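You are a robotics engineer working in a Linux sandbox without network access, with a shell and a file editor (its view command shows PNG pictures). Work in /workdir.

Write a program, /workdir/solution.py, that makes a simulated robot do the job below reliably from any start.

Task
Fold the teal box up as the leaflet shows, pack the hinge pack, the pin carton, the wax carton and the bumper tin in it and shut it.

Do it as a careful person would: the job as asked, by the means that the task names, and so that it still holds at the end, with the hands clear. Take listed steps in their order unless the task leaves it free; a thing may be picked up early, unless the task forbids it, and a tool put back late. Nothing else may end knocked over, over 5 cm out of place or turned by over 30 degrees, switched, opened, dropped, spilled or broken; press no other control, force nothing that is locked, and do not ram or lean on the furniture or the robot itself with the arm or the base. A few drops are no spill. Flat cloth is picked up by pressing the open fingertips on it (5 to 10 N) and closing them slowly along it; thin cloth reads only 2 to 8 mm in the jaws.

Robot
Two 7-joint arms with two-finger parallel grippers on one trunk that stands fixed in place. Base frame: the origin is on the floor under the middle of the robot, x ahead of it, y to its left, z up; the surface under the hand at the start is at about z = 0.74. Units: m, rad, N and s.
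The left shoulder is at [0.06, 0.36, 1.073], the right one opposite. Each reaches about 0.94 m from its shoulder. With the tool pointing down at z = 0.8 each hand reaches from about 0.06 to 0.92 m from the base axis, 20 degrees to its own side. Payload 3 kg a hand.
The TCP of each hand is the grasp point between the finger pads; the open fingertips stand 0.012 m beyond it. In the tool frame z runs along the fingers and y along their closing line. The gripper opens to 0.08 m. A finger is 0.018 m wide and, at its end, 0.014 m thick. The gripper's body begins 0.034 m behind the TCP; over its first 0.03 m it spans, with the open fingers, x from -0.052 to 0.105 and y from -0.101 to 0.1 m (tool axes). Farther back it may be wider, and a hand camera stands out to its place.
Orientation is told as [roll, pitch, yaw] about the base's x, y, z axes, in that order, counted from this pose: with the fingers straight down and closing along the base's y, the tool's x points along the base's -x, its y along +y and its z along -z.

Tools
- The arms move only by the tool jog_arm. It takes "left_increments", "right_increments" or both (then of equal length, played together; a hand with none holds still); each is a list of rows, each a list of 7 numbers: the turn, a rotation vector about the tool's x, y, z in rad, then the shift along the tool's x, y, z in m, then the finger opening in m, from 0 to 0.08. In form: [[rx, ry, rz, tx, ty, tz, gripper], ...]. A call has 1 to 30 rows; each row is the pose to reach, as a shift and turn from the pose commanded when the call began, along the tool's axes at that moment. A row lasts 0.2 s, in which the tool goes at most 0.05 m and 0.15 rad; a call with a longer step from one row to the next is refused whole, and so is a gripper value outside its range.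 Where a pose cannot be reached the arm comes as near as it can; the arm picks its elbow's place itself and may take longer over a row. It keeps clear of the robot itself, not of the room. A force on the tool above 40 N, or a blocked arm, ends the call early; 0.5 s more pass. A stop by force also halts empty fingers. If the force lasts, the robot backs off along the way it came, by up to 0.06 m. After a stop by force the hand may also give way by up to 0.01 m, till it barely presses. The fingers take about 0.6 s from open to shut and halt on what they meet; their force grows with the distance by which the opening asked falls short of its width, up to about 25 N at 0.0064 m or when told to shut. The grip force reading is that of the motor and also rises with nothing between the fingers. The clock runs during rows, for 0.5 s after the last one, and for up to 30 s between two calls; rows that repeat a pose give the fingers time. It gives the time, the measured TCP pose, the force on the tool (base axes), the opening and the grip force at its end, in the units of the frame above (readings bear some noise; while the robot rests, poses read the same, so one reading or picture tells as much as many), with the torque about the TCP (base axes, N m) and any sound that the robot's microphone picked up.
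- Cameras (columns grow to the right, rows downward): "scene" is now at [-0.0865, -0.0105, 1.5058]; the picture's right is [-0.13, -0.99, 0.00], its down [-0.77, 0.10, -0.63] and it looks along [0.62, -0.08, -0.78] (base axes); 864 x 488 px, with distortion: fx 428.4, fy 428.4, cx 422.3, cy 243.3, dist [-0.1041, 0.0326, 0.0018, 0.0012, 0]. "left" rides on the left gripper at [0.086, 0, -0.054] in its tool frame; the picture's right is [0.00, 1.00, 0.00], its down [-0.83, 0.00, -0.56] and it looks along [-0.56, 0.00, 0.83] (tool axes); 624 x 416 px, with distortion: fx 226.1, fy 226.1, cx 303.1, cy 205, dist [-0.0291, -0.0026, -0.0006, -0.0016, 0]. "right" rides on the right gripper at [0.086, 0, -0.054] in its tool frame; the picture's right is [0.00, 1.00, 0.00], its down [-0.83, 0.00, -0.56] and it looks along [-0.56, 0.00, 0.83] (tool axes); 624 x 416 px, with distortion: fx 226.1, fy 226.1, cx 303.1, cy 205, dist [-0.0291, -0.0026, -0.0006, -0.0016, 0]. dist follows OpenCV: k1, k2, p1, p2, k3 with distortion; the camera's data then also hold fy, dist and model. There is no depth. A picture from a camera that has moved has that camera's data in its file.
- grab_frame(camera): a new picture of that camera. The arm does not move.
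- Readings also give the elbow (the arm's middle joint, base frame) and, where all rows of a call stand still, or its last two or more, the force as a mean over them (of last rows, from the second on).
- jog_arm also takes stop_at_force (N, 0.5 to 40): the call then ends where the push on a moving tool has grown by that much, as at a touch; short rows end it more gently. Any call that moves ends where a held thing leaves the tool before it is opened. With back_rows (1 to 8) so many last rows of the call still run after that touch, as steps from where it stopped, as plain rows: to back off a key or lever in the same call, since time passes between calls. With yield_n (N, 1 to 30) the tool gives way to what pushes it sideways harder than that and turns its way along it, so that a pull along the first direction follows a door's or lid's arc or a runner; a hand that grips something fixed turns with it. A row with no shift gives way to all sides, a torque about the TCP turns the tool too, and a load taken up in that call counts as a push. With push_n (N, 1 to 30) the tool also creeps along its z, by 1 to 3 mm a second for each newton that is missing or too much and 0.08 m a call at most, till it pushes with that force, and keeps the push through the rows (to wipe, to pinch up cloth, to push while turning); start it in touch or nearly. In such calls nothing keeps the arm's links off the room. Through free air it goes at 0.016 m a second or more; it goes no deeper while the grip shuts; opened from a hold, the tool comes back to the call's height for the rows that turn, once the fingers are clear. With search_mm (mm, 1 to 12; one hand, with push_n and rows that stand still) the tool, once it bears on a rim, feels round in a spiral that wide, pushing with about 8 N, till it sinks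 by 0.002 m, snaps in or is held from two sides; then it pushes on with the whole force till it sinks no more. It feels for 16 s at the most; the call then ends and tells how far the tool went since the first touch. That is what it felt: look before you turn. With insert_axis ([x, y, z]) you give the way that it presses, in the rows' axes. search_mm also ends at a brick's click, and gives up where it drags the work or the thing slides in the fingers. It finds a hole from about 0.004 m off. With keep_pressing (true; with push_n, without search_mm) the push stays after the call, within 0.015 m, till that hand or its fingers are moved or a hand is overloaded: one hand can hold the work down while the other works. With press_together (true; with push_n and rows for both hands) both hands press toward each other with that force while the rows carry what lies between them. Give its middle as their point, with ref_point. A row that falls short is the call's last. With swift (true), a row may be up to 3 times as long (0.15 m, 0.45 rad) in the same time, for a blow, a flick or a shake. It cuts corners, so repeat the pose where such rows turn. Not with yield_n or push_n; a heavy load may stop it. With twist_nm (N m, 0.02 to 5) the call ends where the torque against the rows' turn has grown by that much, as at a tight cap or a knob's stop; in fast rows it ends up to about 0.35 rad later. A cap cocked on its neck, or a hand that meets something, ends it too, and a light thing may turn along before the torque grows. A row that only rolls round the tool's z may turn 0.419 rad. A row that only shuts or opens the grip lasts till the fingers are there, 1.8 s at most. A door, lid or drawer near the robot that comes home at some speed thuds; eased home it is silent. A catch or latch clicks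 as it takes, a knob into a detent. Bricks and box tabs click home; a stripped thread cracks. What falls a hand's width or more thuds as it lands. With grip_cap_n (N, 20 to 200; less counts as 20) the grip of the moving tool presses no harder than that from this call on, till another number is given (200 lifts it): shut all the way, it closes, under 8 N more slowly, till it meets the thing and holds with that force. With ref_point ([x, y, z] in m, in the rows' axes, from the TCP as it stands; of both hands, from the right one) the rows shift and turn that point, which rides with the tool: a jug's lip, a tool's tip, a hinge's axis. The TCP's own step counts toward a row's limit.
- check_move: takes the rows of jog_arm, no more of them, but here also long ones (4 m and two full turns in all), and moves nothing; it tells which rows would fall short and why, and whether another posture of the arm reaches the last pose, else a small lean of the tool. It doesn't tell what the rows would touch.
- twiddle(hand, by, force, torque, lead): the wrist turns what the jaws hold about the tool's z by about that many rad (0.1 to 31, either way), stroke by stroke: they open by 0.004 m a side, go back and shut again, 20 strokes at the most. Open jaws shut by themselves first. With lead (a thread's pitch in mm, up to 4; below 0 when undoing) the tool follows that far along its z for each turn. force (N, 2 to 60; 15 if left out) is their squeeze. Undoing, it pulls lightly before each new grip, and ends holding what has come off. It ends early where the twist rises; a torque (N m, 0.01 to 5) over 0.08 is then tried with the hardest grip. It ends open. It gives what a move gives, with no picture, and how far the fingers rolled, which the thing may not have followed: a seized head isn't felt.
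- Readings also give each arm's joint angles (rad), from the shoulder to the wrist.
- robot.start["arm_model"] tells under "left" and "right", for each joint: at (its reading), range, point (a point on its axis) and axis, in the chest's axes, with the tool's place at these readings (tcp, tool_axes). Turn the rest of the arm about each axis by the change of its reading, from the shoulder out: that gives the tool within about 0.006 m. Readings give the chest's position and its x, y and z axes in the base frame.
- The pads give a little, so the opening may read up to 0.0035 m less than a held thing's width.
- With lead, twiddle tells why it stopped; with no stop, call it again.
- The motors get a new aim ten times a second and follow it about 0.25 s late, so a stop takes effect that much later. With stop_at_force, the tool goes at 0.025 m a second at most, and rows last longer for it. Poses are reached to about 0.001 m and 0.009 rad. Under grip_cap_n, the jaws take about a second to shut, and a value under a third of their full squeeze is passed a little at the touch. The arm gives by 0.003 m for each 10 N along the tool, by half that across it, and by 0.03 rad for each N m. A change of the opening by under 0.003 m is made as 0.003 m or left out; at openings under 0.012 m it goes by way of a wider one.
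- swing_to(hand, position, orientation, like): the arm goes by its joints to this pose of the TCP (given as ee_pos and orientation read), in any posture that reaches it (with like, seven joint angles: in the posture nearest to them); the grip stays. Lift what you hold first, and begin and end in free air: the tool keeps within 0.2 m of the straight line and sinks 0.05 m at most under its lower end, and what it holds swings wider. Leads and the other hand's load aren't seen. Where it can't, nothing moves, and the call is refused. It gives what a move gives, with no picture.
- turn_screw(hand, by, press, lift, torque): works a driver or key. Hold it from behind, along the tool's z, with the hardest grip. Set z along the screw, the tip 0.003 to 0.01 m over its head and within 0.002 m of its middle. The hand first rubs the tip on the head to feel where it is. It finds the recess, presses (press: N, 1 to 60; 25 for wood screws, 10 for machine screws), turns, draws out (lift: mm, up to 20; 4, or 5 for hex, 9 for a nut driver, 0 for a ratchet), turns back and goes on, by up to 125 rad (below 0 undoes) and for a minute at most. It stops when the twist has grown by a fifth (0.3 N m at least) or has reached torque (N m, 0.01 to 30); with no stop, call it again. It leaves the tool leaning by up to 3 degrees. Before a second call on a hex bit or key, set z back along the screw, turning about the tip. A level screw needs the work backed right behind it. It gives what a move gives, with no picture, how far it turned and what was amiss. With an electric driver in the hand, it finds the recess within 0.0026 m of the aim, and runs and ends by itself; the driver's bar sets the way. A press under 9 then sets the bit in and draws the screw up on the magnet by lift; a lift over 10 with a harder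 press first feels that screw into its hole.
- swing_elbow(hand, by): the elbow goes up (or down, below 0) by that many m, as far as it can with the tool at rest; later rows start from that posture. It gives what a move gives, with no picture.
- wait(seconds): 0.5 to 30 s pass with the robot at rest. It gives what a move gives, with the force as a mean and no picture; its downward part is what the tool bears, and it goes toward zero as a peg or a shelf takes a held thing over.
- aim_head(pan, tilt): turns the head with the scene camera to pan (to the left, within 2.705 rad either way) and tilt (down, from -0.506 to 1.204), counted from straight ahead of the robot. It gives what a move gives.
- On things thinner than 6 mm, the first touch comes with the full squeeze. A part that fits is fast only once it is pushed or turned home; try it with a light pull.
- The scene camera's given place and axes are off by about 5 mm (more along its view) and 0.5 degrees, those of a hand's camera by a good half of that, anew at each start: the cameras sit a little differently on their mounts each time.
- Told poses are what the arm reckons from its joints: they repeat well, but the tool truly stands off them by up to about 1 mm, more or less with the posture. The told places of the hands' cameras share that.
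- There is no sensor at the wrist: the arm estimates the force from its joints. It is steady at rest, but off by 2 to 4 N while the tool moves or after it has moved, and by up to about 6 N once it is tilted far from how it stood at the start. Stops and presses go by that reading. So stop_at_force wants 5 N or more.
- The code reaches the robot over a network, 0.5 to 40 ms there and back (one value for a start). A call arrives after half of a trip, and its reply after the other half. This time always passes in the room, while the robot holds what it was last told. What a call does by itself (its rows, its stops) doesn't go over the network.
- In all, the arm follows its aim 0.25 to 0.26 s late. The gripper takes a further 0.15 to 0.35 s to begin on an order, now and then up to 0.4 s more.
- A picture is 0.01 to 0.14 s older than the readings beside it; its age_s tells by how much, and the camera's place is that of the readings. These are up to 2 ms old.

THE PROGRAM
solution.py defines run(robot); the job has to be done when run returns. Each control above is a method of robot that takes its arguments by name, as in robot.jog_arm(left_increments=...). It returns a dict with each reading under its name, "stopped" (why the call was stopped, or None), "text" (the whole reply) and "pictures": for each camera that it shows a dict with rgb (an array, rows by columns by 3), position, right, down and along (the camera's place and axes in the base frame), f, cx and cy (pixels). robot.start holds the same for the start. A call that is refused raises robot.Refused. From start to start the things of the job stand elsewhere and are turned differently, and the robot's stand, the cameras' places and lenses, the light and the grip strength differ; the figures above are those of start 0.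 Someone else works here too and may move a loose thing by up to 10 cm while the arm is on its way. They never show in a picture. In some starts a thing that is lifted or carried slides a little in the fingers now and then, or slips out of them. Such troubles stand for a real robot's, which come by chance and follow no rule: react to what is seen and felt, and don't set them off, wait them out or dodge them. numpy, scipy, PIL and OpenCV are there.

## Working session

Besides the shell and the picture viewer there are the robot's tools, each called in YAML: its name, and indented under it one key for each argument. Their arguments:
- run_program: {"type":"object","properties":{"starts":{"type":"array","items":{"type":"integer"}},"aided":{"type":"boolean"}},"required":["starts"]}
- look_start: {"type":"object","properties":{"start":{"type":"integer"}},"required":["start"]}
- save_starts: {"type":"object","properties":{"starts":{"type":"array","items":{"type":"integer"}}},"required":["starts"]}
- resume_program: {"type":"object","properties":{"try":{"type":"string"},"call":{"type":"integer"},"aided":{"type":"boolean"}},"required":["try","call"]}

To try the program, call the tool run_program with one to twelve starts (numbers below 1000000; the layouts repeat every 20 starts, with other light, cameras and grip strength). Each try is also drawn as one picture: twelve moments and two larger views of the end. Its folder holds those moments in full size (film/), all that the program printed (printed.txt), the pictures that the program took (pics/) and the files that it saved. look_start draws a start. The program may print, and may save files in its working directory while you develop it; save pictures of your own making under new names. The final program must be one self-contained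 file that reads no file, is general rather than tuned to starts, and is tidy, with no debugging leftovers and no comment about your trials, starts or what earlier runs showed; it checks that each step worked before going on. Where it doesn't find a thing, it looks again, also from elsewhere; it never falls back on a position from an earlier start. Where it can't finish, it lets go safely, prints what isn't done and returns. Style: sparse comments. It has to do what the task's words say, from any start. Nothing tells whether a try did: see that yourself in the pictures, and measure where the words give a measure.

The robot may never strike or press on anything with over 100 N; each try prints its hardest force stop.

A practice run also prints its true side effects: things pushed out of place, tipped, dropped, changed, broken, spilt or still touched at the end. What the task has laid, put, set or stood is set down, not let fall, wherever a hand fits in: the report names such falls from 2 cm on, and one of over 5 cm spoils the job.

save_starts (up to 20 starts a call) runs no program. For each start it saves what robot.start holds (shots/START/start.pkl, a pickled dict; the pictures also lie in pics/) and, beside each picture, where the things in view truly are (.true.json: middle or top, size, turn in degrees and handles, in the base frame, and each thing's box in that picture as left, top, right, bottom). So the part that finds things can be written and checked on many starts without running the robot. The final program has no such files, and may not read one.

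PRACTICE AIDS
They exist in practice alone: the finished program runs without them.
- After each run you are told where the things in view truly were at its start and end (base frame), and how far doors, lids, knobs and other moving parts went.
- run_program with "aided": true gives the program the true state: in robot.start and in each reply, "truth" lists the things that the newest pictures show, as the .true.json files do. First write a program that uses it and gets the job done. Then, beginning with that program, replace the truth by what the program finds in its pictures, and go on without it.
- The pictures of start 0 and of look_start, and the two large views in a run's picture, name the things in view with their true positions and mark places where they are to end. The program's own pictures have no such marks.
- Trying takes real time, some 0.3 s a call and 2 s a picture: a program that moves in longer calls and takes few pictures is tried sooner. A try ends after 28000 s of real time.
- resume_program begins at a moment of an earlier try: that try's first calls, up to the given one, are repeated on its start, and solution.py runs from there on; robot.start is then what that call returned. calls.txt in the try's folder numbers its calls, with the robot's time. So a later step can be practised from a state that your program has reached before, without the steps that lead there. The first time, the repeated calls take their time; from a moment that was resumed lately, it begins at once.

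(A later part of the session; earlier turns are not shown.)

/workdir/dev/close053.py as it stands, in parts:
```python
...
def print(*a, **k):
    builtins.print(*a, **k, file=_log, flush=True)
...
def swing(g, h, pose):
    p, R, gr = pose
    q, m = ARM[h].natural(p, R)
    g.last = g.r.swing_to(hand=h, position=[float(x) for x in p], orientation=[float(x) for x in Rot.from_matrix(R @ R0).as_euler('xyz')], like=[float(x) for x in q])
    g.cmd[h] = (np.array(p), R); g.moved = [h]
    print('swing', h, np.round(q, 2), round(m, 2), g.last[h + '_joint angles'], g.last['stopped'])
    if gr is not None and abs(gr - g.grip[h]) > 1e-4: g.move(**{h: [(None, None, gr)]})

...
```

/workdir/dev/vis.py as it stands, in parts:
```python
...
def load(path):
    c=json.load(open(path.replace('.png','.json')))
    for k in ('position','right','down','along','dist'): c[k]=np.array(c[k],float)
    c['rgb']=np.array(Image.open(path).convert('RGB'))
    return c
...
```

View /tmp/s.png

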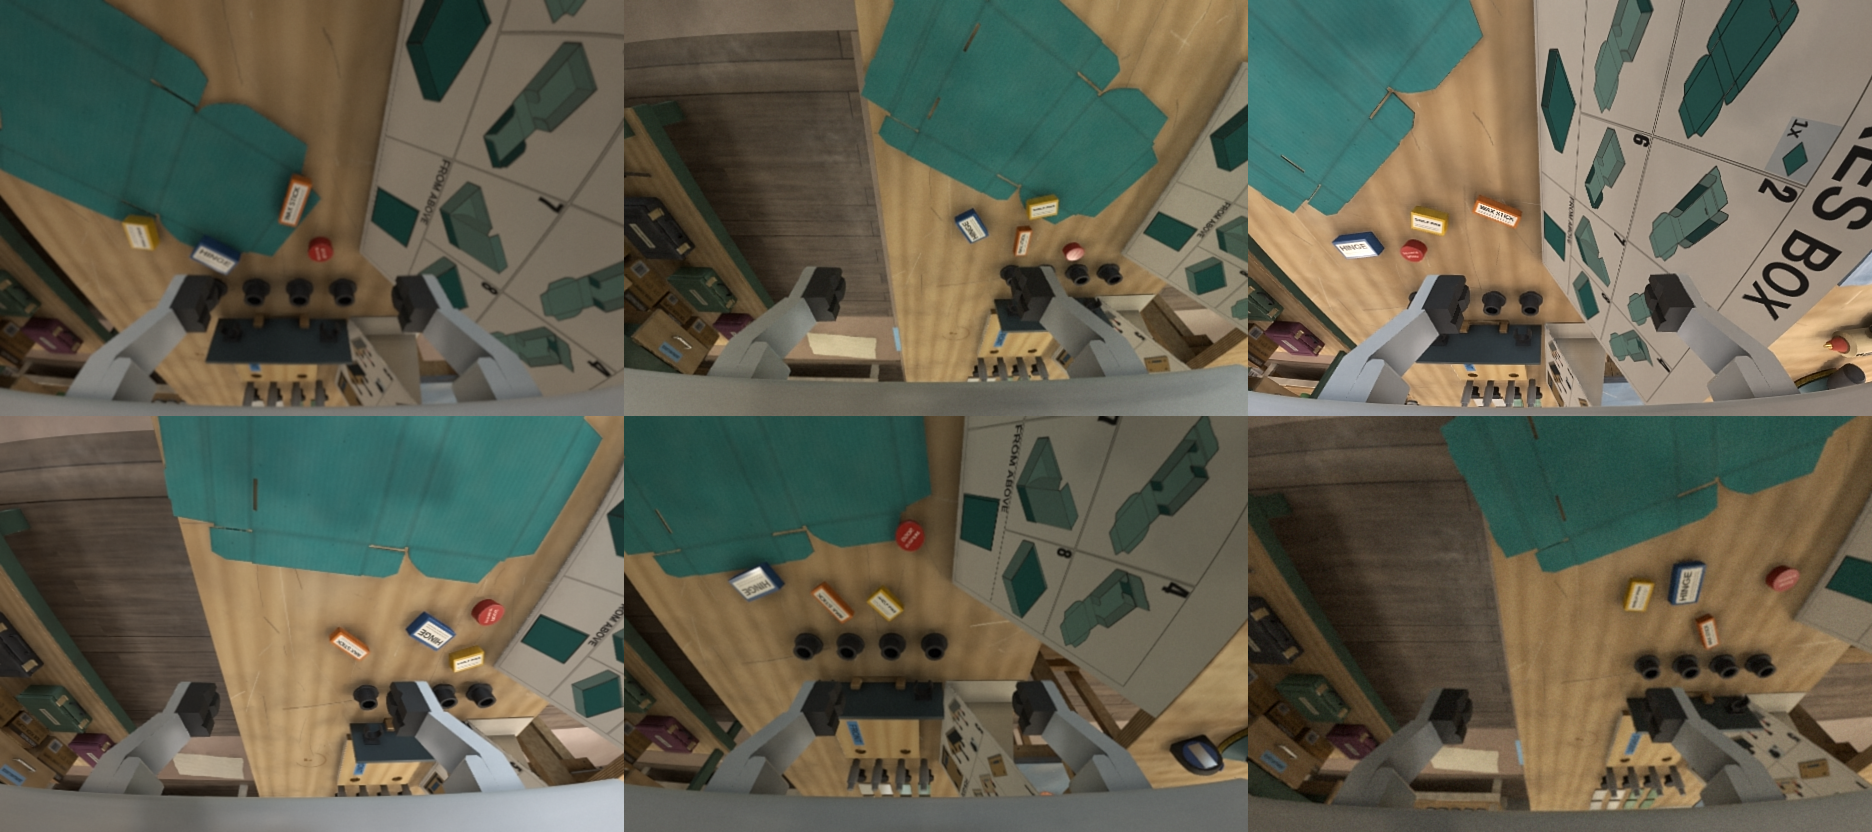

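```bash
mkdir -p /workdir/dev/p; cd /workdir; cat > dev/p/a_geom.py <<'E'
"""Fold the teal box, pack the four things in it and shut it.

Box frame: origin under the middle of the base panel, u across, v toward the lid, z up.
Lengths are in metres, angles in degrees.
"""
import cv2
import numpy as np
from scipy.optimize import least_squares
from scipy.spatial.transform import Rotation as Rot

D = np.pi / 180
TABLE = 0.74
HALF = 0.0015
UP = np.array([0.0, 0.0, 1.0])


class GiveUp(Exception):
    pass


def turn(axis, angle):
    return Rot.from_rotvec(np.asarray(axis, float) * angle * D).as_matrix()


def rx(angle):
    return turn((1, 0, 0), angle)


def ry(angle):
    return turn((0, 1, 0), angle)


def rz(angle):
    return turn((0, 0, 1), angle)


def sin(angle):
    return np.sin(angle * D)


def cos(angle):
    return np.cos(angle * D)


def wrap(angle):
    return (angle + 180) % 360 - 180


def vec(*values):
    return np.array(values, float)


def length(v):
    return float(np.linalg.norm(v))


# ---------------------------------------------------------------- the card

SIDE_U, BASE_V, EAR_V, WING_U = 0.0965, 0.0865, 0.0833, 0.0922
WALL, LID = 0.0491, 0.163
LID_V = BASE_V + WALL
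FLAP_V = LID_V + LID


class Panel:
    """A convex piece of the flat blank, hinged on its parent."""

    def __init__(self, parent, hinge, outward, outline):
        self.parent = parent
        self.hinge = vec(*hinge, 0)
        self.axis = np.cross(vec(*outward, 0), UP)
        corners = np.array(outline, float)
        if cv2.contourArea(corners.astype(np.float32), True) < 0:
            corners = corners[::-1]
        self.corners = np.c_[corners, np.zeros(len(corners))]
        edges = np.roll(self.corners, -1, 0) - self.corners
        spans = np.linalg.norm(edges, axis=1)
        self.normals = np.cross(edges / spans[:, None], UP)
        self.limits = (self.normals * self.corners).sum(1)
        counts = np.ceil(spans / 0.006).astype(int)
        self.points = np.vstack([c + np.outer((np.arange(n) + 0.5) / n, e)
                                 for c, e, n in zip(self.corners, edges, counts)])
        self.outward = np.repeat(self.normals, counts, 0)


def blank():
    def band(v0, v1, w0, w1=None):
        w1 = w0 if w1 is None else w1
        return [(-w0, v0), (w0, v0), (w1, v1), (-w1, v1)]

    def across(parent, v0, v1, *widths):
        return Panel(parent, (0, v0), (0, np.sign(v0)), band(v0, v1, *widths))

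    panels = {
        'base': Panel(None, (0, 0), (0, 0), band(-BASE_V, BASE_V, SIDE_U)),
        'front': across('base', -BASE_V, -LID_V, 0.098),
        'top': across('front', -LID_V, -0.1425, 0.096),
        'inner': across('top', -0.1425, -0.187, 0.094),
        'back': across('base', BASE_V, LID_V, 0.098),
        'lid': across('back', LID_V, FLAP_V, WING_U),
        'flap': across('lid', FLAP_V, 0.339, 0.089, 0.078),
    }
    wing = [(0, 0.1415), (0.009, 0.143), (0.017, 0.148), (0.0245, 0.157), (0.034, 0.171),
            (0.041, 0.186), (0.041, 0.274), (0, 0.291)]
    for s in (-1, 1):
        panels['side', s] = Panel('base', (s * SIDE_U, 0), (s, 0),
                                  [(s * u, v) for u, v in ((SIDE_U, -EAR_V), (0.1455, -EAR_V),
                                                           (0.1455, EAR_V), (SIDE_U, EAR_V))])
        for e, end in ((-1, 0.141), (1, 0.138)):
            ear = [(0.0995, EAR_V), (0.0995, end), (0.134, end), (0.1435, end - 0.017), (0.1435, EAR_V)]
            panels['ear', s, e] = Panel(('side', s), (0, e * EAR_V), (0, e), [(s * u, e * v) for u, v in ear])
        panels['wing', s] = Panel('lid', (s * WING_U, 0), (s, 0), [(s * (WING_U + d), v) for d, v in wing])
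    return panels


PANELS = blank()
HINGES = [name for name in PANELS if name != 'base']


class Box:
    """Where the base panel is and how far each other panel is folded."""

    def __init__(self, origin, axes, fold=None):
        self.origin = np.array(origin, float)
        self.axes = axes
        self.fold = {name: 0.0 for name in HINGES} | (fold or {})

    @classmethod
    def lying(cls, x, y, yaw, fold=None):
        return cls((x, y, TABLE), rz(yaw), fold)

    @property
    def yaw(self):
        return np.arctan2(self.axes[1, 0], self.axes[0, 0]) / D

    def folded(self, fold):
        return Box(self.origin, self.axes, self.fold | fold)

    def world(self, p):
        return self.origin + np.asarray(p, float) @ self.axes.T

    def local(self, p):
        return (np.asarray(p, float) - self.origin) @ self.axes

    def frames(self):
        frames = {'base': (self.axes, self.world(HALF * UP))}
        for name in HINGES:
            panel = PANELS[name]
            R, t = frames[panel.parent]
            bent = R @ turn(panel.axis, self.fold[name])
            frames[name] = (bent, t + (R - bent) @ panel.hinge)
        return frames

    def outlines(self):
        return [PANELS[name].corners @ R.T + t for name, (R, t) in self.frames().items()]
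E
cat > dev/p/b_vis.py <<'E'


# ---------------------------------------------------------------- seeing

class View:
    """A picture with its camera; fix corrects the camera's mount (shift and turn in its own axes)."""

    def __init__(self, camera, picture, fix=np.zeros(6)):
        self.camera, self.picture = camera, picture
        self.rgb = cv2.GaussianBlur(np.asarray(picture['rgb'], np.float32), (0, 0), 0.7)
        r, g, b = np.moveaxis(self.rgb + 4, -1, 0)
        self.green = np.log(g / r)
        self.blue = np.log(b / g)
        self.contrast = g - r
        self.teal = ((self.green > 0.28) & (abs(self.blue + 0.05) < 0.27)).astype(np.float32)
        self.mount(fix)

    def mount(self, fix):
        told = np.array([self.picture[k] for k in ('right', 'down', 'along')], float).T
        self.eye = np.array(self.picture['position'], float) + told @ fix[:3]
        self.axes = told @ Rot.from_rotvec(fix[3:]).as_matrix()

    def project(self, points):
        c = self.picture
        x, y, z = np.moveaxis((points - self.eye) @ self.axes, -1, 0)
        ahead = z > 0.01
        x, y = x / np.maximum(z, 0.01), y / np.maximum(z, 0.01)
        k1, k2, p1, p2, k3 = c.get('dist', np.zeros(5))
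        r2 = x * x + y * y
        k = 1 + r2 * (k1 + r2 * (k2 + r2 * k3))
        col = (x * k + 2 * p1 * x * y + p2 * (r2 + 2 * x * x)) * c['f'] + c['cx']
        row = (y * k + p1 * (r2 + 2 * y * y) + 2 * p2 * x * y) * c.get('fy', c['f']) + c['cy']
        return np.where((ahead & (r2 < 3.5))[..., None], np.stack([col, row], -1), -1e3)

    def shows(self, pixels, margin=3):
        return ((pixels > margin) & (pixels < vec(*self.teal.shape[::-1]) - 1 - margin)).all(-1)

    @staticmethod
    def sample(image, pixels):
        return cv2.remap(image, pixels.astype(np.float32), None, cv2.INTER_LINEAR)


def ray_hits(frames, eye, rays):
    """How far along each ray it first meets the card."""
    nearest = np.full(len(rays), np.inf)
    for name, (R, t) in frames.items():
        start, way = (eye - t) @ R, rays @ R
        k = -start[2] / np.where(abs(way[:, 2]) < 1e-9, 1e-9, way[:, 2])
        panel = PANELS[name]
        inside = ((start + k[:, None] * way) @ panel.normals.T < panel.limits + 0.0005).all(1) & (k > 0)
        nearest[inside] = np.minimum(nearest, k)[inside]
    return nearest


def card_edges(view, frames, reach):
    """Match the card's outline and its brown cut edges with the picture, within reach pixels.

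    Gives the matched points, their panels, their misfit in pixels, its gradient in space,
    and how many points should be in view.
    """
    parts = []
    for index, (name, (R, t)) in enumerate(frames.items()):
        panel = PANELS[name]
        face = R[:, 2] * HALF * np.sign((view.eye - t) @ R[:, 2])
        parts.append(np.hstack([panel.points @ R.T + t, panel.outward @ R.T,
                                np.tile(np.r_[face, index], (len(panel.points), 1))]))
    parts = np.vstack(parts)
    parts = parts[view.shows(view.project(parts[:, :3]))]
    mid, outward, face, owner = parts[:, :3], parts[:, 3:6], parts[:, 6:9], parts[:, 9].astype(int)
    ray = mid - view.eye
    distance = np.linalg.norm(ray, axis=1)
    pixel = (distance / view.picture['f'])[:, None]
    aside = np.cross(np.cross(face, outward), ray)
    aside *= (np.sign((aside * outward).sum(1)) / np.linalg.norm(aside, axis=1).clip(1e-12))[:, None]
    hits = [ray_hits(frames, view.eye, ray + k * aside) for k in (0, 0.003 + 2 * pixel, -0.002 - 2 * pixel)]
    seen = (hits[0] > 1 - 0.005 / distance) & np.isfinite(hits[2])
    rim = seen & np.isinf(hits[1])
    strip = -2 * (face * aside).sum(1) / pixel[:, 0]
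    line = seen & ~rim & (hits[1] > 1 + 0.012 / distance) & (strip > 1)
    use = rim | line
    if use.sum() < 3:
        return mid[:0], owner[:0], distance[:0], mid[:0], 0
    points = np.where(rim[:, None], mid + face, mid)[use]
    at = view.project(points)
    slopes = np.stack([view.project(points + e) - at for e in np.eye(3) * 1e-4], -1) / 1e-4
    along = np.einsum('nij,nj->ni', slopes, np.cross(face, outward)[use])
    normal = along[:, ::-1] * (1, -1) / np.linalg.norm(along, axis=1, keepdims=True).clip(1e-12)
    normal *= np.sign(np.einsum('ni,nij,nj->n', normal, slopes, aside[use]))[:, None]

    pad = 7
    steps = np.arange(-reach - pad, reach + pad + 1)
    path = at[:, None] + steps[:, None] * normal[:, None]
    contrast, teal = view.sample(view.contrast, path), view.sample(view.teal, path)
    level = view.sample(view.rgb[..., 1].copy(), path) + 20
    inside = view.shows(path, 0)
    rows, cols = np.arange(len(at))[:, None], np.arange(pad, len(steps) - pad)
    wide = np.where(line, np.clip(np.round(strip / 2 + 1.5), 2, pad), 3)[use].astype(int)[:, None]
    before, after = cols - wide, cols + wide
    step = (contrast[:, cols - 1] - contrast[:, cols + 1]) / level[rows, before]
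    step *= (teal[rows, before] > 0.5) & (teal[rows, after] < 0.5)
    dip = (np.minimum(contrast[rows, before], contrast[rows, after]) - contrast[:, cols]) / level[:, cols]
    dip *= (teal[rows, before] > 0.5) & (teal[rows, after] > 0.5)
    response = np.where(rim[use, None], step, dip) * inside[rows, before] * inside[rows, after]
    inner = response[:, 1:-1]
    peak = (inner > 0.09) & (inner >= response[:, :-2]) & (inner >= response[:, 2:])
    best = np.argmax(peak * np.minimum(inner, 0.25) / (1 + (steps[cols][1:-1] / reach * 2) ** 2), 1)
    a, b, c = (response[rows[:, 0], best + k] for k in range(3))
    misfit = best + 1 - reach + 0.5 * (a - c) / np.minimum(a - 2 * b + c, -1e-6)
    found = peak.any(1)
    gradient = np.einsum('ni,nij->nj', normal, slopes)
    return points[found], owner[use][found], misfit[found], gradient[found], int(use.sum())


def carried_by():
    names = list(PANELS)
    table = np.zeros((len(names), len(HINGES)))
    for i, name in enumerate(names):
        while name != 'base':
            table[i, HINGES.index(name)] = 1
            name = PANELS[name].parent
    return table


CARRIED_BY = carried_by()
MOUNT_PLAY = {'scene': np.r_[0.005, 0.005, 0.008, [0.5 * D] * 3],
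              'left': np.r_[[0.003] * 3, [0.3 * D] * 3], 'right': np.r_[[0.003] * 3, [0.3 * D] * 3]}


def fit_box(views, guess, loose=None, shift=0.01, aloft=False, fixes=None, reaches=(16, 16, 10, 10, 6, 4, 3, 3)):
    """Fit the card to the views. loose gives the play of fold angles; fixes are refined if given.

    The result carries the share of its edges that were found, and the doubt of each angle.
    """
    cameras = list(fixes or ())
    lift = shift if aloft else 1e-6
    play = np.r_[shift, shift, lift, 5 * lift, 5 * lift, 5 * shift,
                 [(loose or {}).get(name, 1e-3) * D for name in HINGES],
                 [p for c in cameras for p in MOUNT_PLAY[c]]]
    x = np.zeros(len(play))
    first = 6 + len(HINGES)
    for i, c in enumerate(cameras):
        x[first + 6 * i:first + 6 * i + 6] = fixes[c]

    def apply():
        for i, c in enumerate(cameras):
            fixes[c] = x[first + 6 * i:first + 6 * i + 6].copy()
            for view in views:
                if view.camera == c:
                    view.mount(fixes[c])
        return Box(guess.origin + x[:3], Rot.from_rotvec(x[3:6]).as_matrix() @ guess.axes,
                   {name: guess.fold[name] + a / D for name, a in zip(HINGES, x[6:first])})

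    for reach in reaches:
        box = apply()
        frames = box.frames()
        axes = np.array([frames[n][0] @ PANELS[n].axis for n in HINGES])
        pivots = np.array([frames[n][0] @ PANELS[n].hinge + frames[n][1] for n in HINGES])
        rows, misfits, expected = [], [], 0
        for view in views:
            points, owner, misfit, g, count = card_edges(view, frames, reach)
            J = np.zeros((len(points), len(x)))
            J[:, :3], J[:, 3:6] = g, np.cross(points - box.origin, g)
            J[:, 6:first] = (np.cross(points[:, None] - pivots, g[:, None]) * axes).sum(2) * CARRIED_BY[owner]
            if view.camera in cameras:
                k = first + 6 * cameras.index(view.camera)
                J[:, k:k + 6] = -np.hstack([g @ view.axes, np.cross(points - view.eye, g) @ view.axes])
            rows.append(J)
            misfits.append(misfit)
            expected += count
        J, misfit = np.vstack(rows), np.concatenate(misfits)
        step = np.zeros(len(x))
        for scale in np.geomspace(reach / 2, max(0.6, reach / 8), 4):
            weight = 1 / (1 + ((misfit - J @ step) / scale) ** 2) ** 2 / max(1.5, scale) ** 2
            normal = J.T @ (J * weight[:, None]) + np.diag(play ** -2.0)
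            step = np.linalg.solve(normal, J.T @ (weight * misfit) - x / play ** 2)
        x += step
    box = apply()
    box.found = float((abs(misfit - J @ step) < 1.3).sum() / max(expected, 30))
    box.doubt = dict(zip(HINGES, np.sqrt(np.diag(np.linalg.inv(normal)))[6:first] / D))
    return box


CELL = 0.004
CORNER = vec(0.1, -0.7)
GRID = np.stack(np.meshgrid(np.arange(230), np.arange(300), indexing='ij'), -1) * CELL + CORNER


def from_above(view, image, z=TABLE):
    """The picture laid on the table's plane; rows run along x, columns along y."""
    return view.sample(image, view.project(np.dstack([GRID, np.full(GRID.shape[:2], z)])))


def paint(image, points, value):
    cells = (np.asarray(points)[:, :2] - CORNER)[:, ::-1] / CELL
    cv2.fillConvexPoly(image, cv2.convexHull(np.round(cells * 16).astype(np.int32)), value, shift=4)
    return image


def shadow(eye, points):
    return eye + (points - eye) * ((TABLE - eye[2]) / np.minimum(points[:, 2:] - eye[2], -0.01))


def search_box(view, fold):
    """Coarse place of the box on the table, from its silhouette at every yaw."""
    teal = from_above(view, view.teal)
    count, _, stats, middles = cv2.connectedComponentsWithStats((teal > 0.5).astype(np.uint8))
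    if count < 2:
        return None
    middle = CORNER + middles[1 + np.argmax(stats[1:, cv2.CC_STAT_AREA]), ::-1] * CELL
    best = (-np.inf, None)
    for yaw in range(-180, 180, 5):
        centre = np.vstack(Box.lying(0, 0, yaw, fold).outlines()).mean(0)[:2]
        box = Box.lying(*(middle - centre), yaw, fold)
        shape = np.zeros(teal.shape, np.float32)
        for outline in box.outlines():
            paint(shape, shadow(view.eye, outline), 1)
        scores = cv2.matchTemplate(np.pad(teal - 0.4, 20), shape, cv2.TM_CCORR)
        _, score, _, (col, row) = cv2.minMaxLoc(scores)
        if score > best[0]:
            best = (score, Box.lying(*(box.origin[:2] + (vec(row, col) - 20) * CELL), yaw, fold))
    return best[1]
E
cat > dev/t.py <<'E'
import sys,json,pickle,time,glob
import numpy as np
src=''.join(open(f).read() for f in sorted(glob.glob('/workdir/dev/p/*.py')))
exec(compile(src,'prog','exec'))
from PIL import Image
np.set_printoptions(precision=4,suppress=True,linewidth=200)
def pic(path):
    c=json.load(open(path.replace('.png','.json')))
    c['rgb']=np.array(Image.open(path).convert('RGB')); return c
def vw(path,fix=np.zeros(6)):
    return View(path.split('_')[-1][:-4],pic(path),fix)
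def things(k):
    T={}
    for cam in ('left','right','scene'):
        for t in json.load(open(f'/workdir/shots/{k}/pics/000_{cam}.true.json'))['things']: T.setdefault(t['name'],t)
    return T
def draw(view,box,s=2,reach=4,crop=True):
    im=cv2.resize(np.asarray(view.picture['rgb']),None,fx=s,fy=s,interpolation=cv2.INTER_CUBIC)
    im=(255*(im/255.)**0.7).astype(np.uint8)
    fr=box.frames()
    allp=np.vstack([PANELS[n].points@R.T+t for n,(R,t) in fr.items()])
    px=view.project(allp); px=px[view.shows(px)]
    for p in px: cv2.circle(im,tuple(np.round((p+0.5)*s-0.5).astype(int).tolist()),0,(255,255,255),-1)
    P,o,m,g,n=card_edges(view,fr,reach)
    for p,e in zip(view.project(P),m): cv2.circle(im,tuple(np.round((p+0.5)*s-0.5).astype(int).tolist()),1,(0,255,0) if abs(e)<0.7 else (255,0,0) if e>0 else (0,0,255),-1)
    if crop and len(px):
        a=np.maximum(0,(px.min(0)-15)*s).astype(int); b=((px.max(0)+15)*s).astype(int); im=im[a[1]:b[1],a[0]:b[0]]
    return im
def tile(ims,cols=3,W=1872,out='/tmp/s.png'):
    w=W//cols; h=w*2//3
    S=np.zeros((h*((len(ims)+cols-1)//cols),w*cols,3),np.uint8)
    for i,im in enumerate(ims):
        k=min(w/im.shape[1],h/im.shape[0]); r=cv2.resize(im,(int(im.shape[1]*k),int(im.shape[0]*k)),interpolation=cv2.INTER_AREA if k<1 else cv2.INTER_CUBIC)
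        S[i//cols*h:i//cols*h+r.shape[0],i%cols*w:i%cols*w+r.shape[1]]=r
    Image.fromarray(S).save(out)
E
cat > /tmp/t1.py <<'E'
exec(open('/workdir/dev/t.py').read())
ims=[]
for k in range(0,40,2):
    T=things(k)['teal box']; t0=time.time()
    V=[vw(f'shots/{k}/pics/000_{c}.png') for c in ('scene','left','right')]
    b0=search_box(V[0],{}); t1=time.time()
    b1=fit_box(V[:1],b0); t2=time.time()
    fx={c:np.zeros(6) for c in ('scene','left','right')}
    b=fit_box(V,b1,fixes=fx)
    e=lambda b:np.round(np.r_[(b.origin[:2]-T['centre'][:2])*1000,b.yaw-T['yaw']],1)
    print(k,e(b0),e(b1),round(b1.found,2),e(b),round(b.found,2),np.round([t1-t0,t2-t1,time.time()-t2],2),np.round(fx['scene']*np.r_[[1000]*3,[1/D]*3],1))
    if k in (10,30): ims+=[draw(v,b,3) for v in V]
tile(ims)
E
python /tmp/t1.py
```

```text
0 [ 7.9 -8.  -1. ] [ 7.6 -6.1  0.3] 0.82 [ 0.  -1.5  0.2] 0.85 [0.31 0.04 0.09] [ 0.8  5.5 -0.9 -0.1 -0.3  0.2]
2 [-0.2  4.7 -1. ] [1.6 3.5 0.2] 0.78 [0.4 0.6 0.4] 0.75 [0.26 0.04 0.1 ] [-1.7  2.7  3.2  0.1  0.3 -0.2]
4 [4.3 0.1 3. ] [1.3 4.6 0.6] 0.98 [-3.6 -0.1 -0.1] 0.81 [0.24 0.04 0.09] [ 2.   2.5 -3.5  0.1  0.2  0.5]
6 [-7.9 -5.2  3. ] [-7.9 -2.2  0.7] 0.94 [-0.6  0.7 -0.1] 0.9 [0.24 0.04 0.09] [-2.7 -0.   5.5  0.4  0.1  0.5]
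8 [2.6 0.7 1. ] [ 0.6  0.7 -0.5] 0.98 [-1.9 -0.9 -0.5] 0.92 [0.23 0.04 0.09] [ 2.8  0.7 -2.4 -0.1 -0.1  0.1]
10 [-14.9  -5.5  -3. ] [-11.6  -2.4  -0.6] 0.94 [-2.  -1.7 -0.3] 0.94 [0.24 0.04 0.08] [ 1.   0.2  6.8  0.4 -0.3 -0.1]
12 [ -2.4 -13.6  -2. ] [-4.  -8.5 -0.5] 0.78 [-1.2  0.5 -0.3] 0.92 [0.23 0.04 0.11] [-0.1  3.2 17.7  0.1 -0.7  0. ]
14 [-5.4 -1.2  0. ] [-7.2  0.7 -0.1] 0.6 [-0.5  0.2  0.3] 0.91 [0.23 0.04 0.1 ] [-0.2  0.2 -6.8  0.4 -0.  -0.4]
16 [ 1.4  6.  -1. ] [1.9 6.7 0.4] 0.94 [-2.8 -2.   0.3] 0.91 [0.23 0.04 0.09] [ 6.3  2.6  2.  -0.   0.1  0.1]
18 [-7.4  1.2 -2. ] [-4.2  3.2 -0.3] 0.94 [ 0.   2.  -0.2] 0.85 [0.23 0.04 0.09] [ 1.3 -0.   2.5  0.2 -0.  -0. ]
20 [ 0.5 -2.7 -1. ] [-0.5 -2.1 -0.4] 0.88 [-0.1  1.  -0.3] 0.81 [0.24 0.04 0.09] [ 0.5  2.6  2.   0.2 -0.2  0. ]
22 [ 8.7 -2.1 -1. ] [ 8.5 -4.5  0.2] 0.69 [ 1.4 -1.7  0.4] 0.76 [0.23 0.04 0.1 ] [-1.8  4.5  4.7 -0.2  0.1 -0.2]
24 [-2.5  2.  -2. ] [-0.6  3.4 -0.1] 0.86 [ 0.4 -4.2 -0. ] 0.91 [0.23 0.04 0.1 ] [ 3.1  3.8 -3.8  0.4  0.2 -0.1]
26 [-7.3  6.9 -2. ] [-3.1  6.7  0.3] 0.92 [-1.3  0.1  0.1] 0.87 [0.23 0.04 0.1 ] [-0.9  2.4 -1.   0.3  0.4  0. ]
28 [-6.2  4.8  1. ] [-6.8  5.4  0.4] 0.92 [-1.3  1.7 -0.4] 0.91 [0.24 0.04 0.09] [ 3.7 -2.1  4.3  0.1 -0.   0.9]
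30 [  4.8 -15.7   2. ] [  3.7 -10.8  -0. ] 0.86 [-0.3 -1.7 -0.2] 0.95 [0.24 0.04 0.09] [-0.7  4.4  1.2 -0.  -0.5  0.2]
32 [ 5.3 -3.9 -2. ] [ 6.8 -0.7 -0.6] 0.79 [ 0.2  2.5 -0.5] 0.93 [0.24 0.04 0.09] [  1.3   5.8 -11.7   0.1  -0.3   0. ]
34 [-7.6  6.4  0. ] [-6.4  8.4  0.6] 0.98 [-1.1  1.3  0.1] 0.94 [0.23 0.04 0.09] [2.2 1.1 0.1 0.4 0.3 0.4]
36 [ 5.1  1.9 -1. ] [5.9 1.6 0.5] 0.99 [0.1 2.3 0.4] 0.95 [0.24 0.04 0.09] [ 2.7  2.1 -3.9 -0.1 -0.1  0.1]
38 [ 9.3 -6.7  3. ] [ 8.5 -1.7  0.8] 0.81 [ 5.1 -2.  -0. ] 0.88 [0.24 0.04 0.11] [ 1.2  1.9  6.2 -0.  -0.1  0.7]
```

View /tmp/s.png

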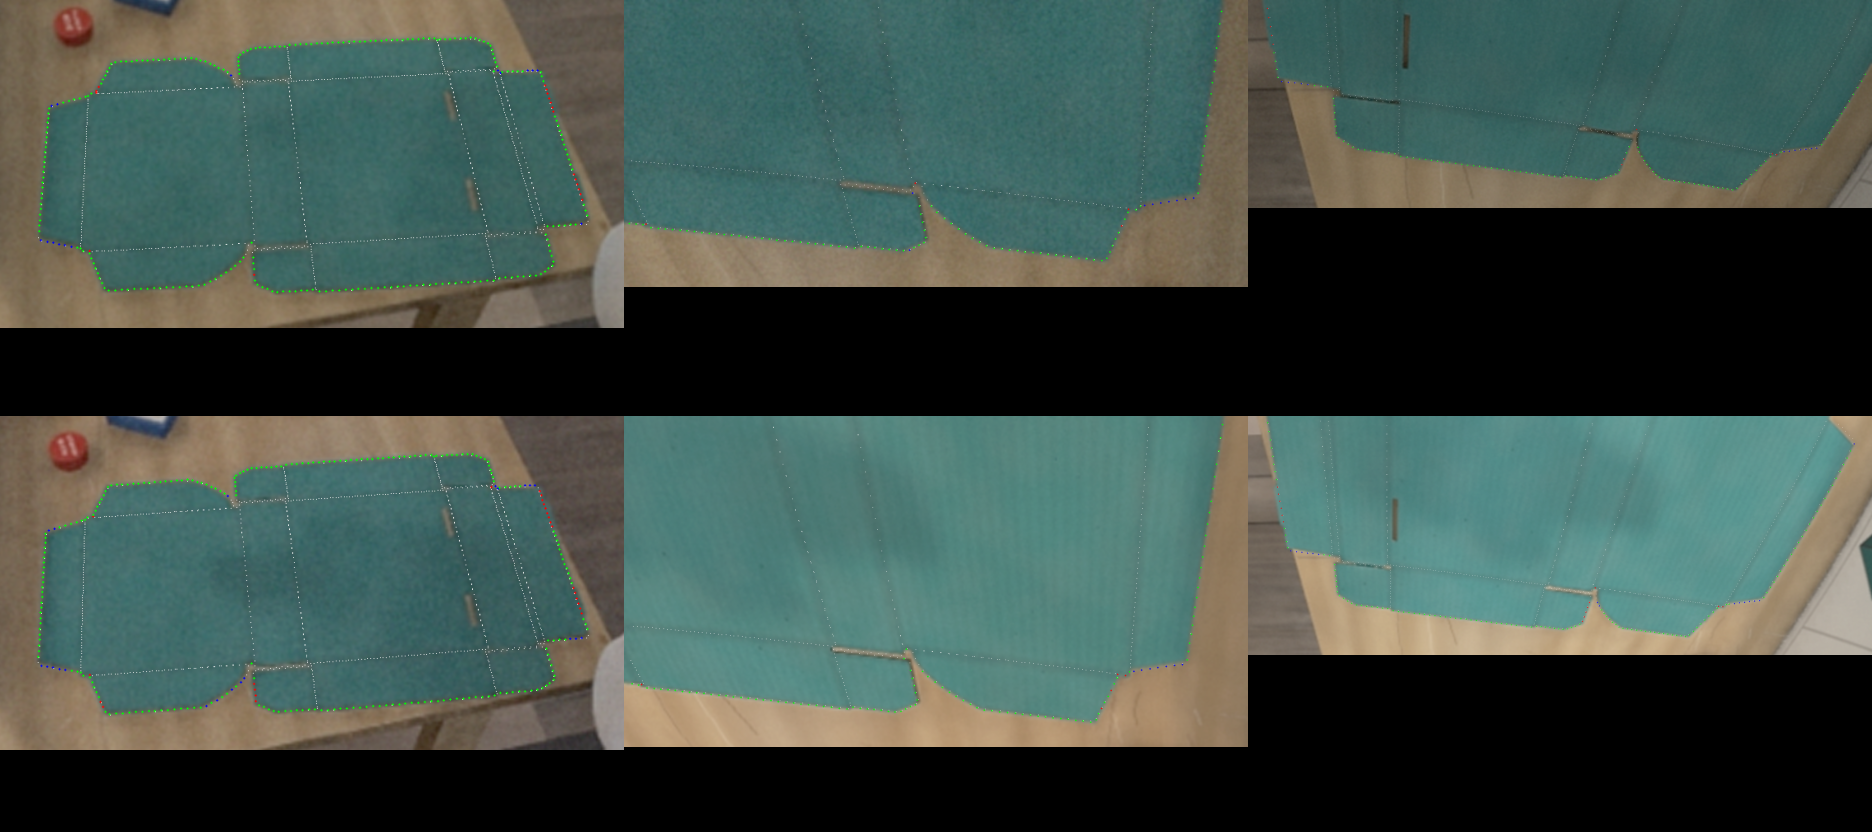

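```bash
cd /workdir; cat > /tmp/t2.py <<'E'
exec(open('/workdir/dev/t.py').read())
u=np.arange(-0.155,0.155,0.0004); v=np.arange(-0.2,0.35,0.0004)
Vv,Uu=np.meshgrid(v,u); acc=np.zeros(Uu.shape+(3,)); W=np.zeros(Uu.shape)
res={}
for k in range(40):
    V=[vw(f'shots/{k}/pics/000_{c}.png') for c in ('scene','left','right')]
    b=fit_box(V[:1],search_box(V[0],{}))
    fx={c:np.zeros(6) for c in ('scene','left','right')}
    b=fit_box(V,b,fixes=fx)
    P=b.world(np.dstack([Uu,Vv,np.full(Uu.shape,0.003)]))
    for w in V[1:]:
        px=w.project(P); ok=w.shows(px)&(px[...,1]<260)
        im=cv2.remap(np.asarray(w.picture['rgb']).astype(np.float32),px.astype(np.float32),None,cv2.INTER_CUBIC)
        wt=ok/((P-w.eye)@w.axes[:,2]).clip(0.1)**3
        acc+=im*wt[...,None]; W+=wt
    for w in V:
        p,o,m,g,n=card_edges(w,b.frames(),4)
        l=b.local(p); mm=m/np.linalg.norm(g[:,:2],axis=1)*1000
        for a,oo,x in zip(l,o,mm): res.setdefault((list(PANELS)[oo],round(a[0],4),round(a[1],4)),[]).append(x)
im=(acc/W[...,None].clip(1e-9)).clip(0,255).astype(np.uint8)
im=(255*(im/255.)**0.7).astype(np.uint8)
for o in Box((0,0,0),np.eye(3)).outlines():
    pts=np.c_[(o[:,1]-v[0]),(o[:,0]-u[0])]/0.0004
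    cv2.polylines(im,[np.round(pts*16).astype(np.int32)],True,(255,0,0),1,cv2.LINE_AA,4)
Image.fromarray(im).save('/tmp/s.png')
by={}
for (n,a,b),x in res.items():
    if len(x)>15: by.setdefault(n,[]).append((a,b,np.median(x)))
for n,L in by.items():
    if isinstance(n,tuple) and n[1]==-1 and n[0]!='side': continue
    print(n,' '.join(f'({a*1000:.0f},{b*1000:.0f}){x:+.1f}' for a,b,x in sorted(L,key=lambda t:(t[1],t[0])) if a>=0 or isinstance(n,tuple))[:900])
E
python /tmp/t2.py
```

```text
front (95,-136)+1.7
top (93,-142)-4.1 (96,-141)-3.8
inner (3,-187)+0.5 (9,-187)+0.5 (15,-187)+0.5 (21,-187)+0.5 (26,-187)+0.5 (32,-187)+0.9 (38,-187)+2.7 (44,-187)+3.4 (50,-187)+3.5 (56,-187)+3.4 (62,-187)+3.3 (68,-187)+2.8 (73,-187)+0.9 (79,-187)+0.6 (85,-187)+0.4 (91,-187)-0.9 (94,-184)-2.9 (94,-179)-2.5 (94,-173)-2.2 (94,-168)-1.8 (94,-162)-1.5 (94,-156)-1.1 (94,-151)-0.9 (94,-145)-0.8
lid (92,138)+0.4 (92,290)+2.4 (92,296)+0.2 (89,299)+0.2
flap (88,302)-1.3 (87,307)-1.9 (85,313)-2.0 (84,319)-2.1 (82,325)-2.2 (80,330)-2.3 (79,336)-2.6 (3,339)-0.0 (9,339)-0.1 (15,339)-0.0 (21,339)-0.1 (27,339)-0.1 (33,339)-0.1 (39,339)-0.0 (45,339)-0.1 (51,339)-0.1 (57,339)-0.1 (63,339)-0.1 (69,339)-0.2 (75,339)-1.1
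('side', -1) (-146,-80)-0.3 (-146,-74)-0.0 (-146,-68)-0.1 (-146,-62)-0.1 (-146,-56)-0.1 (-146,-51)-0.0 (-146,-45)-0.0 (-146,-39)-0.1 (-146,-33)-0.1 (-146,-27)-0.0 (-146,-21)-0.1 (-146,-15)-0.2 (-146,-9)-0.1 (-146,-3)-0.1 (-146,3)-0.1 (-146,9)-0.0 (-146,15)-0.1 (-146,21)-0.1 (-146,27)-0.1 (-146,33)-0.2 (-146,39)-0.2 (-146,45)-0.1 (-146,51)-0.1 (-146,56)-0.1 (-146,62)-0.0 (-146,68)-0.1 (-146,74)-0.0 (-146,80)-0.0
('side', 1) (143,-83)-0.1 (146,-80)-0.5 (146,-74)-0.1 (146,-68)-0.1 (146,-62)-0.1 (146,-56)-0.0 (146,-51)-0.0 (146,-45)-0.0 (146,-39)-0.0 (146,-33)+0.0 (146,-27)-0.0 (146,-21)+0.0 (146,-15)+0.0 (146,-9)-0.0 (146,-3)-0.1 (146,3)-0.0 (146,9)-0.0 (146,15)-0.0 (146,21)-0.0 (146,27)+0.0 (146,33)-0.0 (146,39)+0.0 (146,45)+0.0 (146,51)-0.1 (146,56)-0.1 (146,62)-0.1 (146,68)-0.1 (146,74)-0.1 (146,80)-0.4 (143,83)+1.0
('ear', 1, -1) (102,-141)+0.1 (108,-141)+0.4 (114,-141)+0.4 (120,-141)+0.5 (125,-141)+0.4 (131,-141)+0.1 (135,-139)-0.4 (138,-135)-0.4 (140,-130)-0.6 (142,-126)-0.8 (144,-121)-0.3 (144,-115)+0.1 (144,-110)+0.1 (144,-104)+0.1 (144,-104)+0.0 (144,-98)-0.0 (144,-92)-0.1 (144,-86)+0.2
('ear', 1, 1) (144,86)+0.2 (144,91)+0.0 (144,97)+0.1 (144,102)+0.2 (144,102)+0.2 (144,108)+0.1 (144,113)+0.1 (144,118)-0.2 (142,123)-0.6 (140,127)-0.3 (138,132)-0.1 (135,136)-0.1 (108,138)+1.1 (114,138)+1.3 (120,138)+1.3 (125,138)+1.4 (131,138)+0.8
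('wing', 1) (107,147)-2.0 (107,147)-1.8 (111,150)-1.5 (111,150)-1.1 (115,155)-1.2 (115,155)-0.7 (118,159)-0.8 (121,164)-0.7 (122,164)-1.0 (125,169)-0.9 (127,174)-0.9 (130,178)-0.7 (132,184)-0.5 (133,189)-0.3 (133,195)-0.1 (133,201)-0.1 (133,206)-0.1 (133,212)-0.0 (133,218)-0.1 (133,224)-0.1 (133,230)-0.1 (133,236)-0.1 (133,242)-0.1 (133,248)-0.1 (133,254)-0.1 (133,259)-0.1 (133,265)-0.1 (133,271)-0.1 (131,275)+0.8 (126,277)+1.2 (120,279)+1.2 (115,281)+1.1 (110,284)+1.1 (105,286)+0.9 (100,288)+0.9 (95,290)+1.0
```

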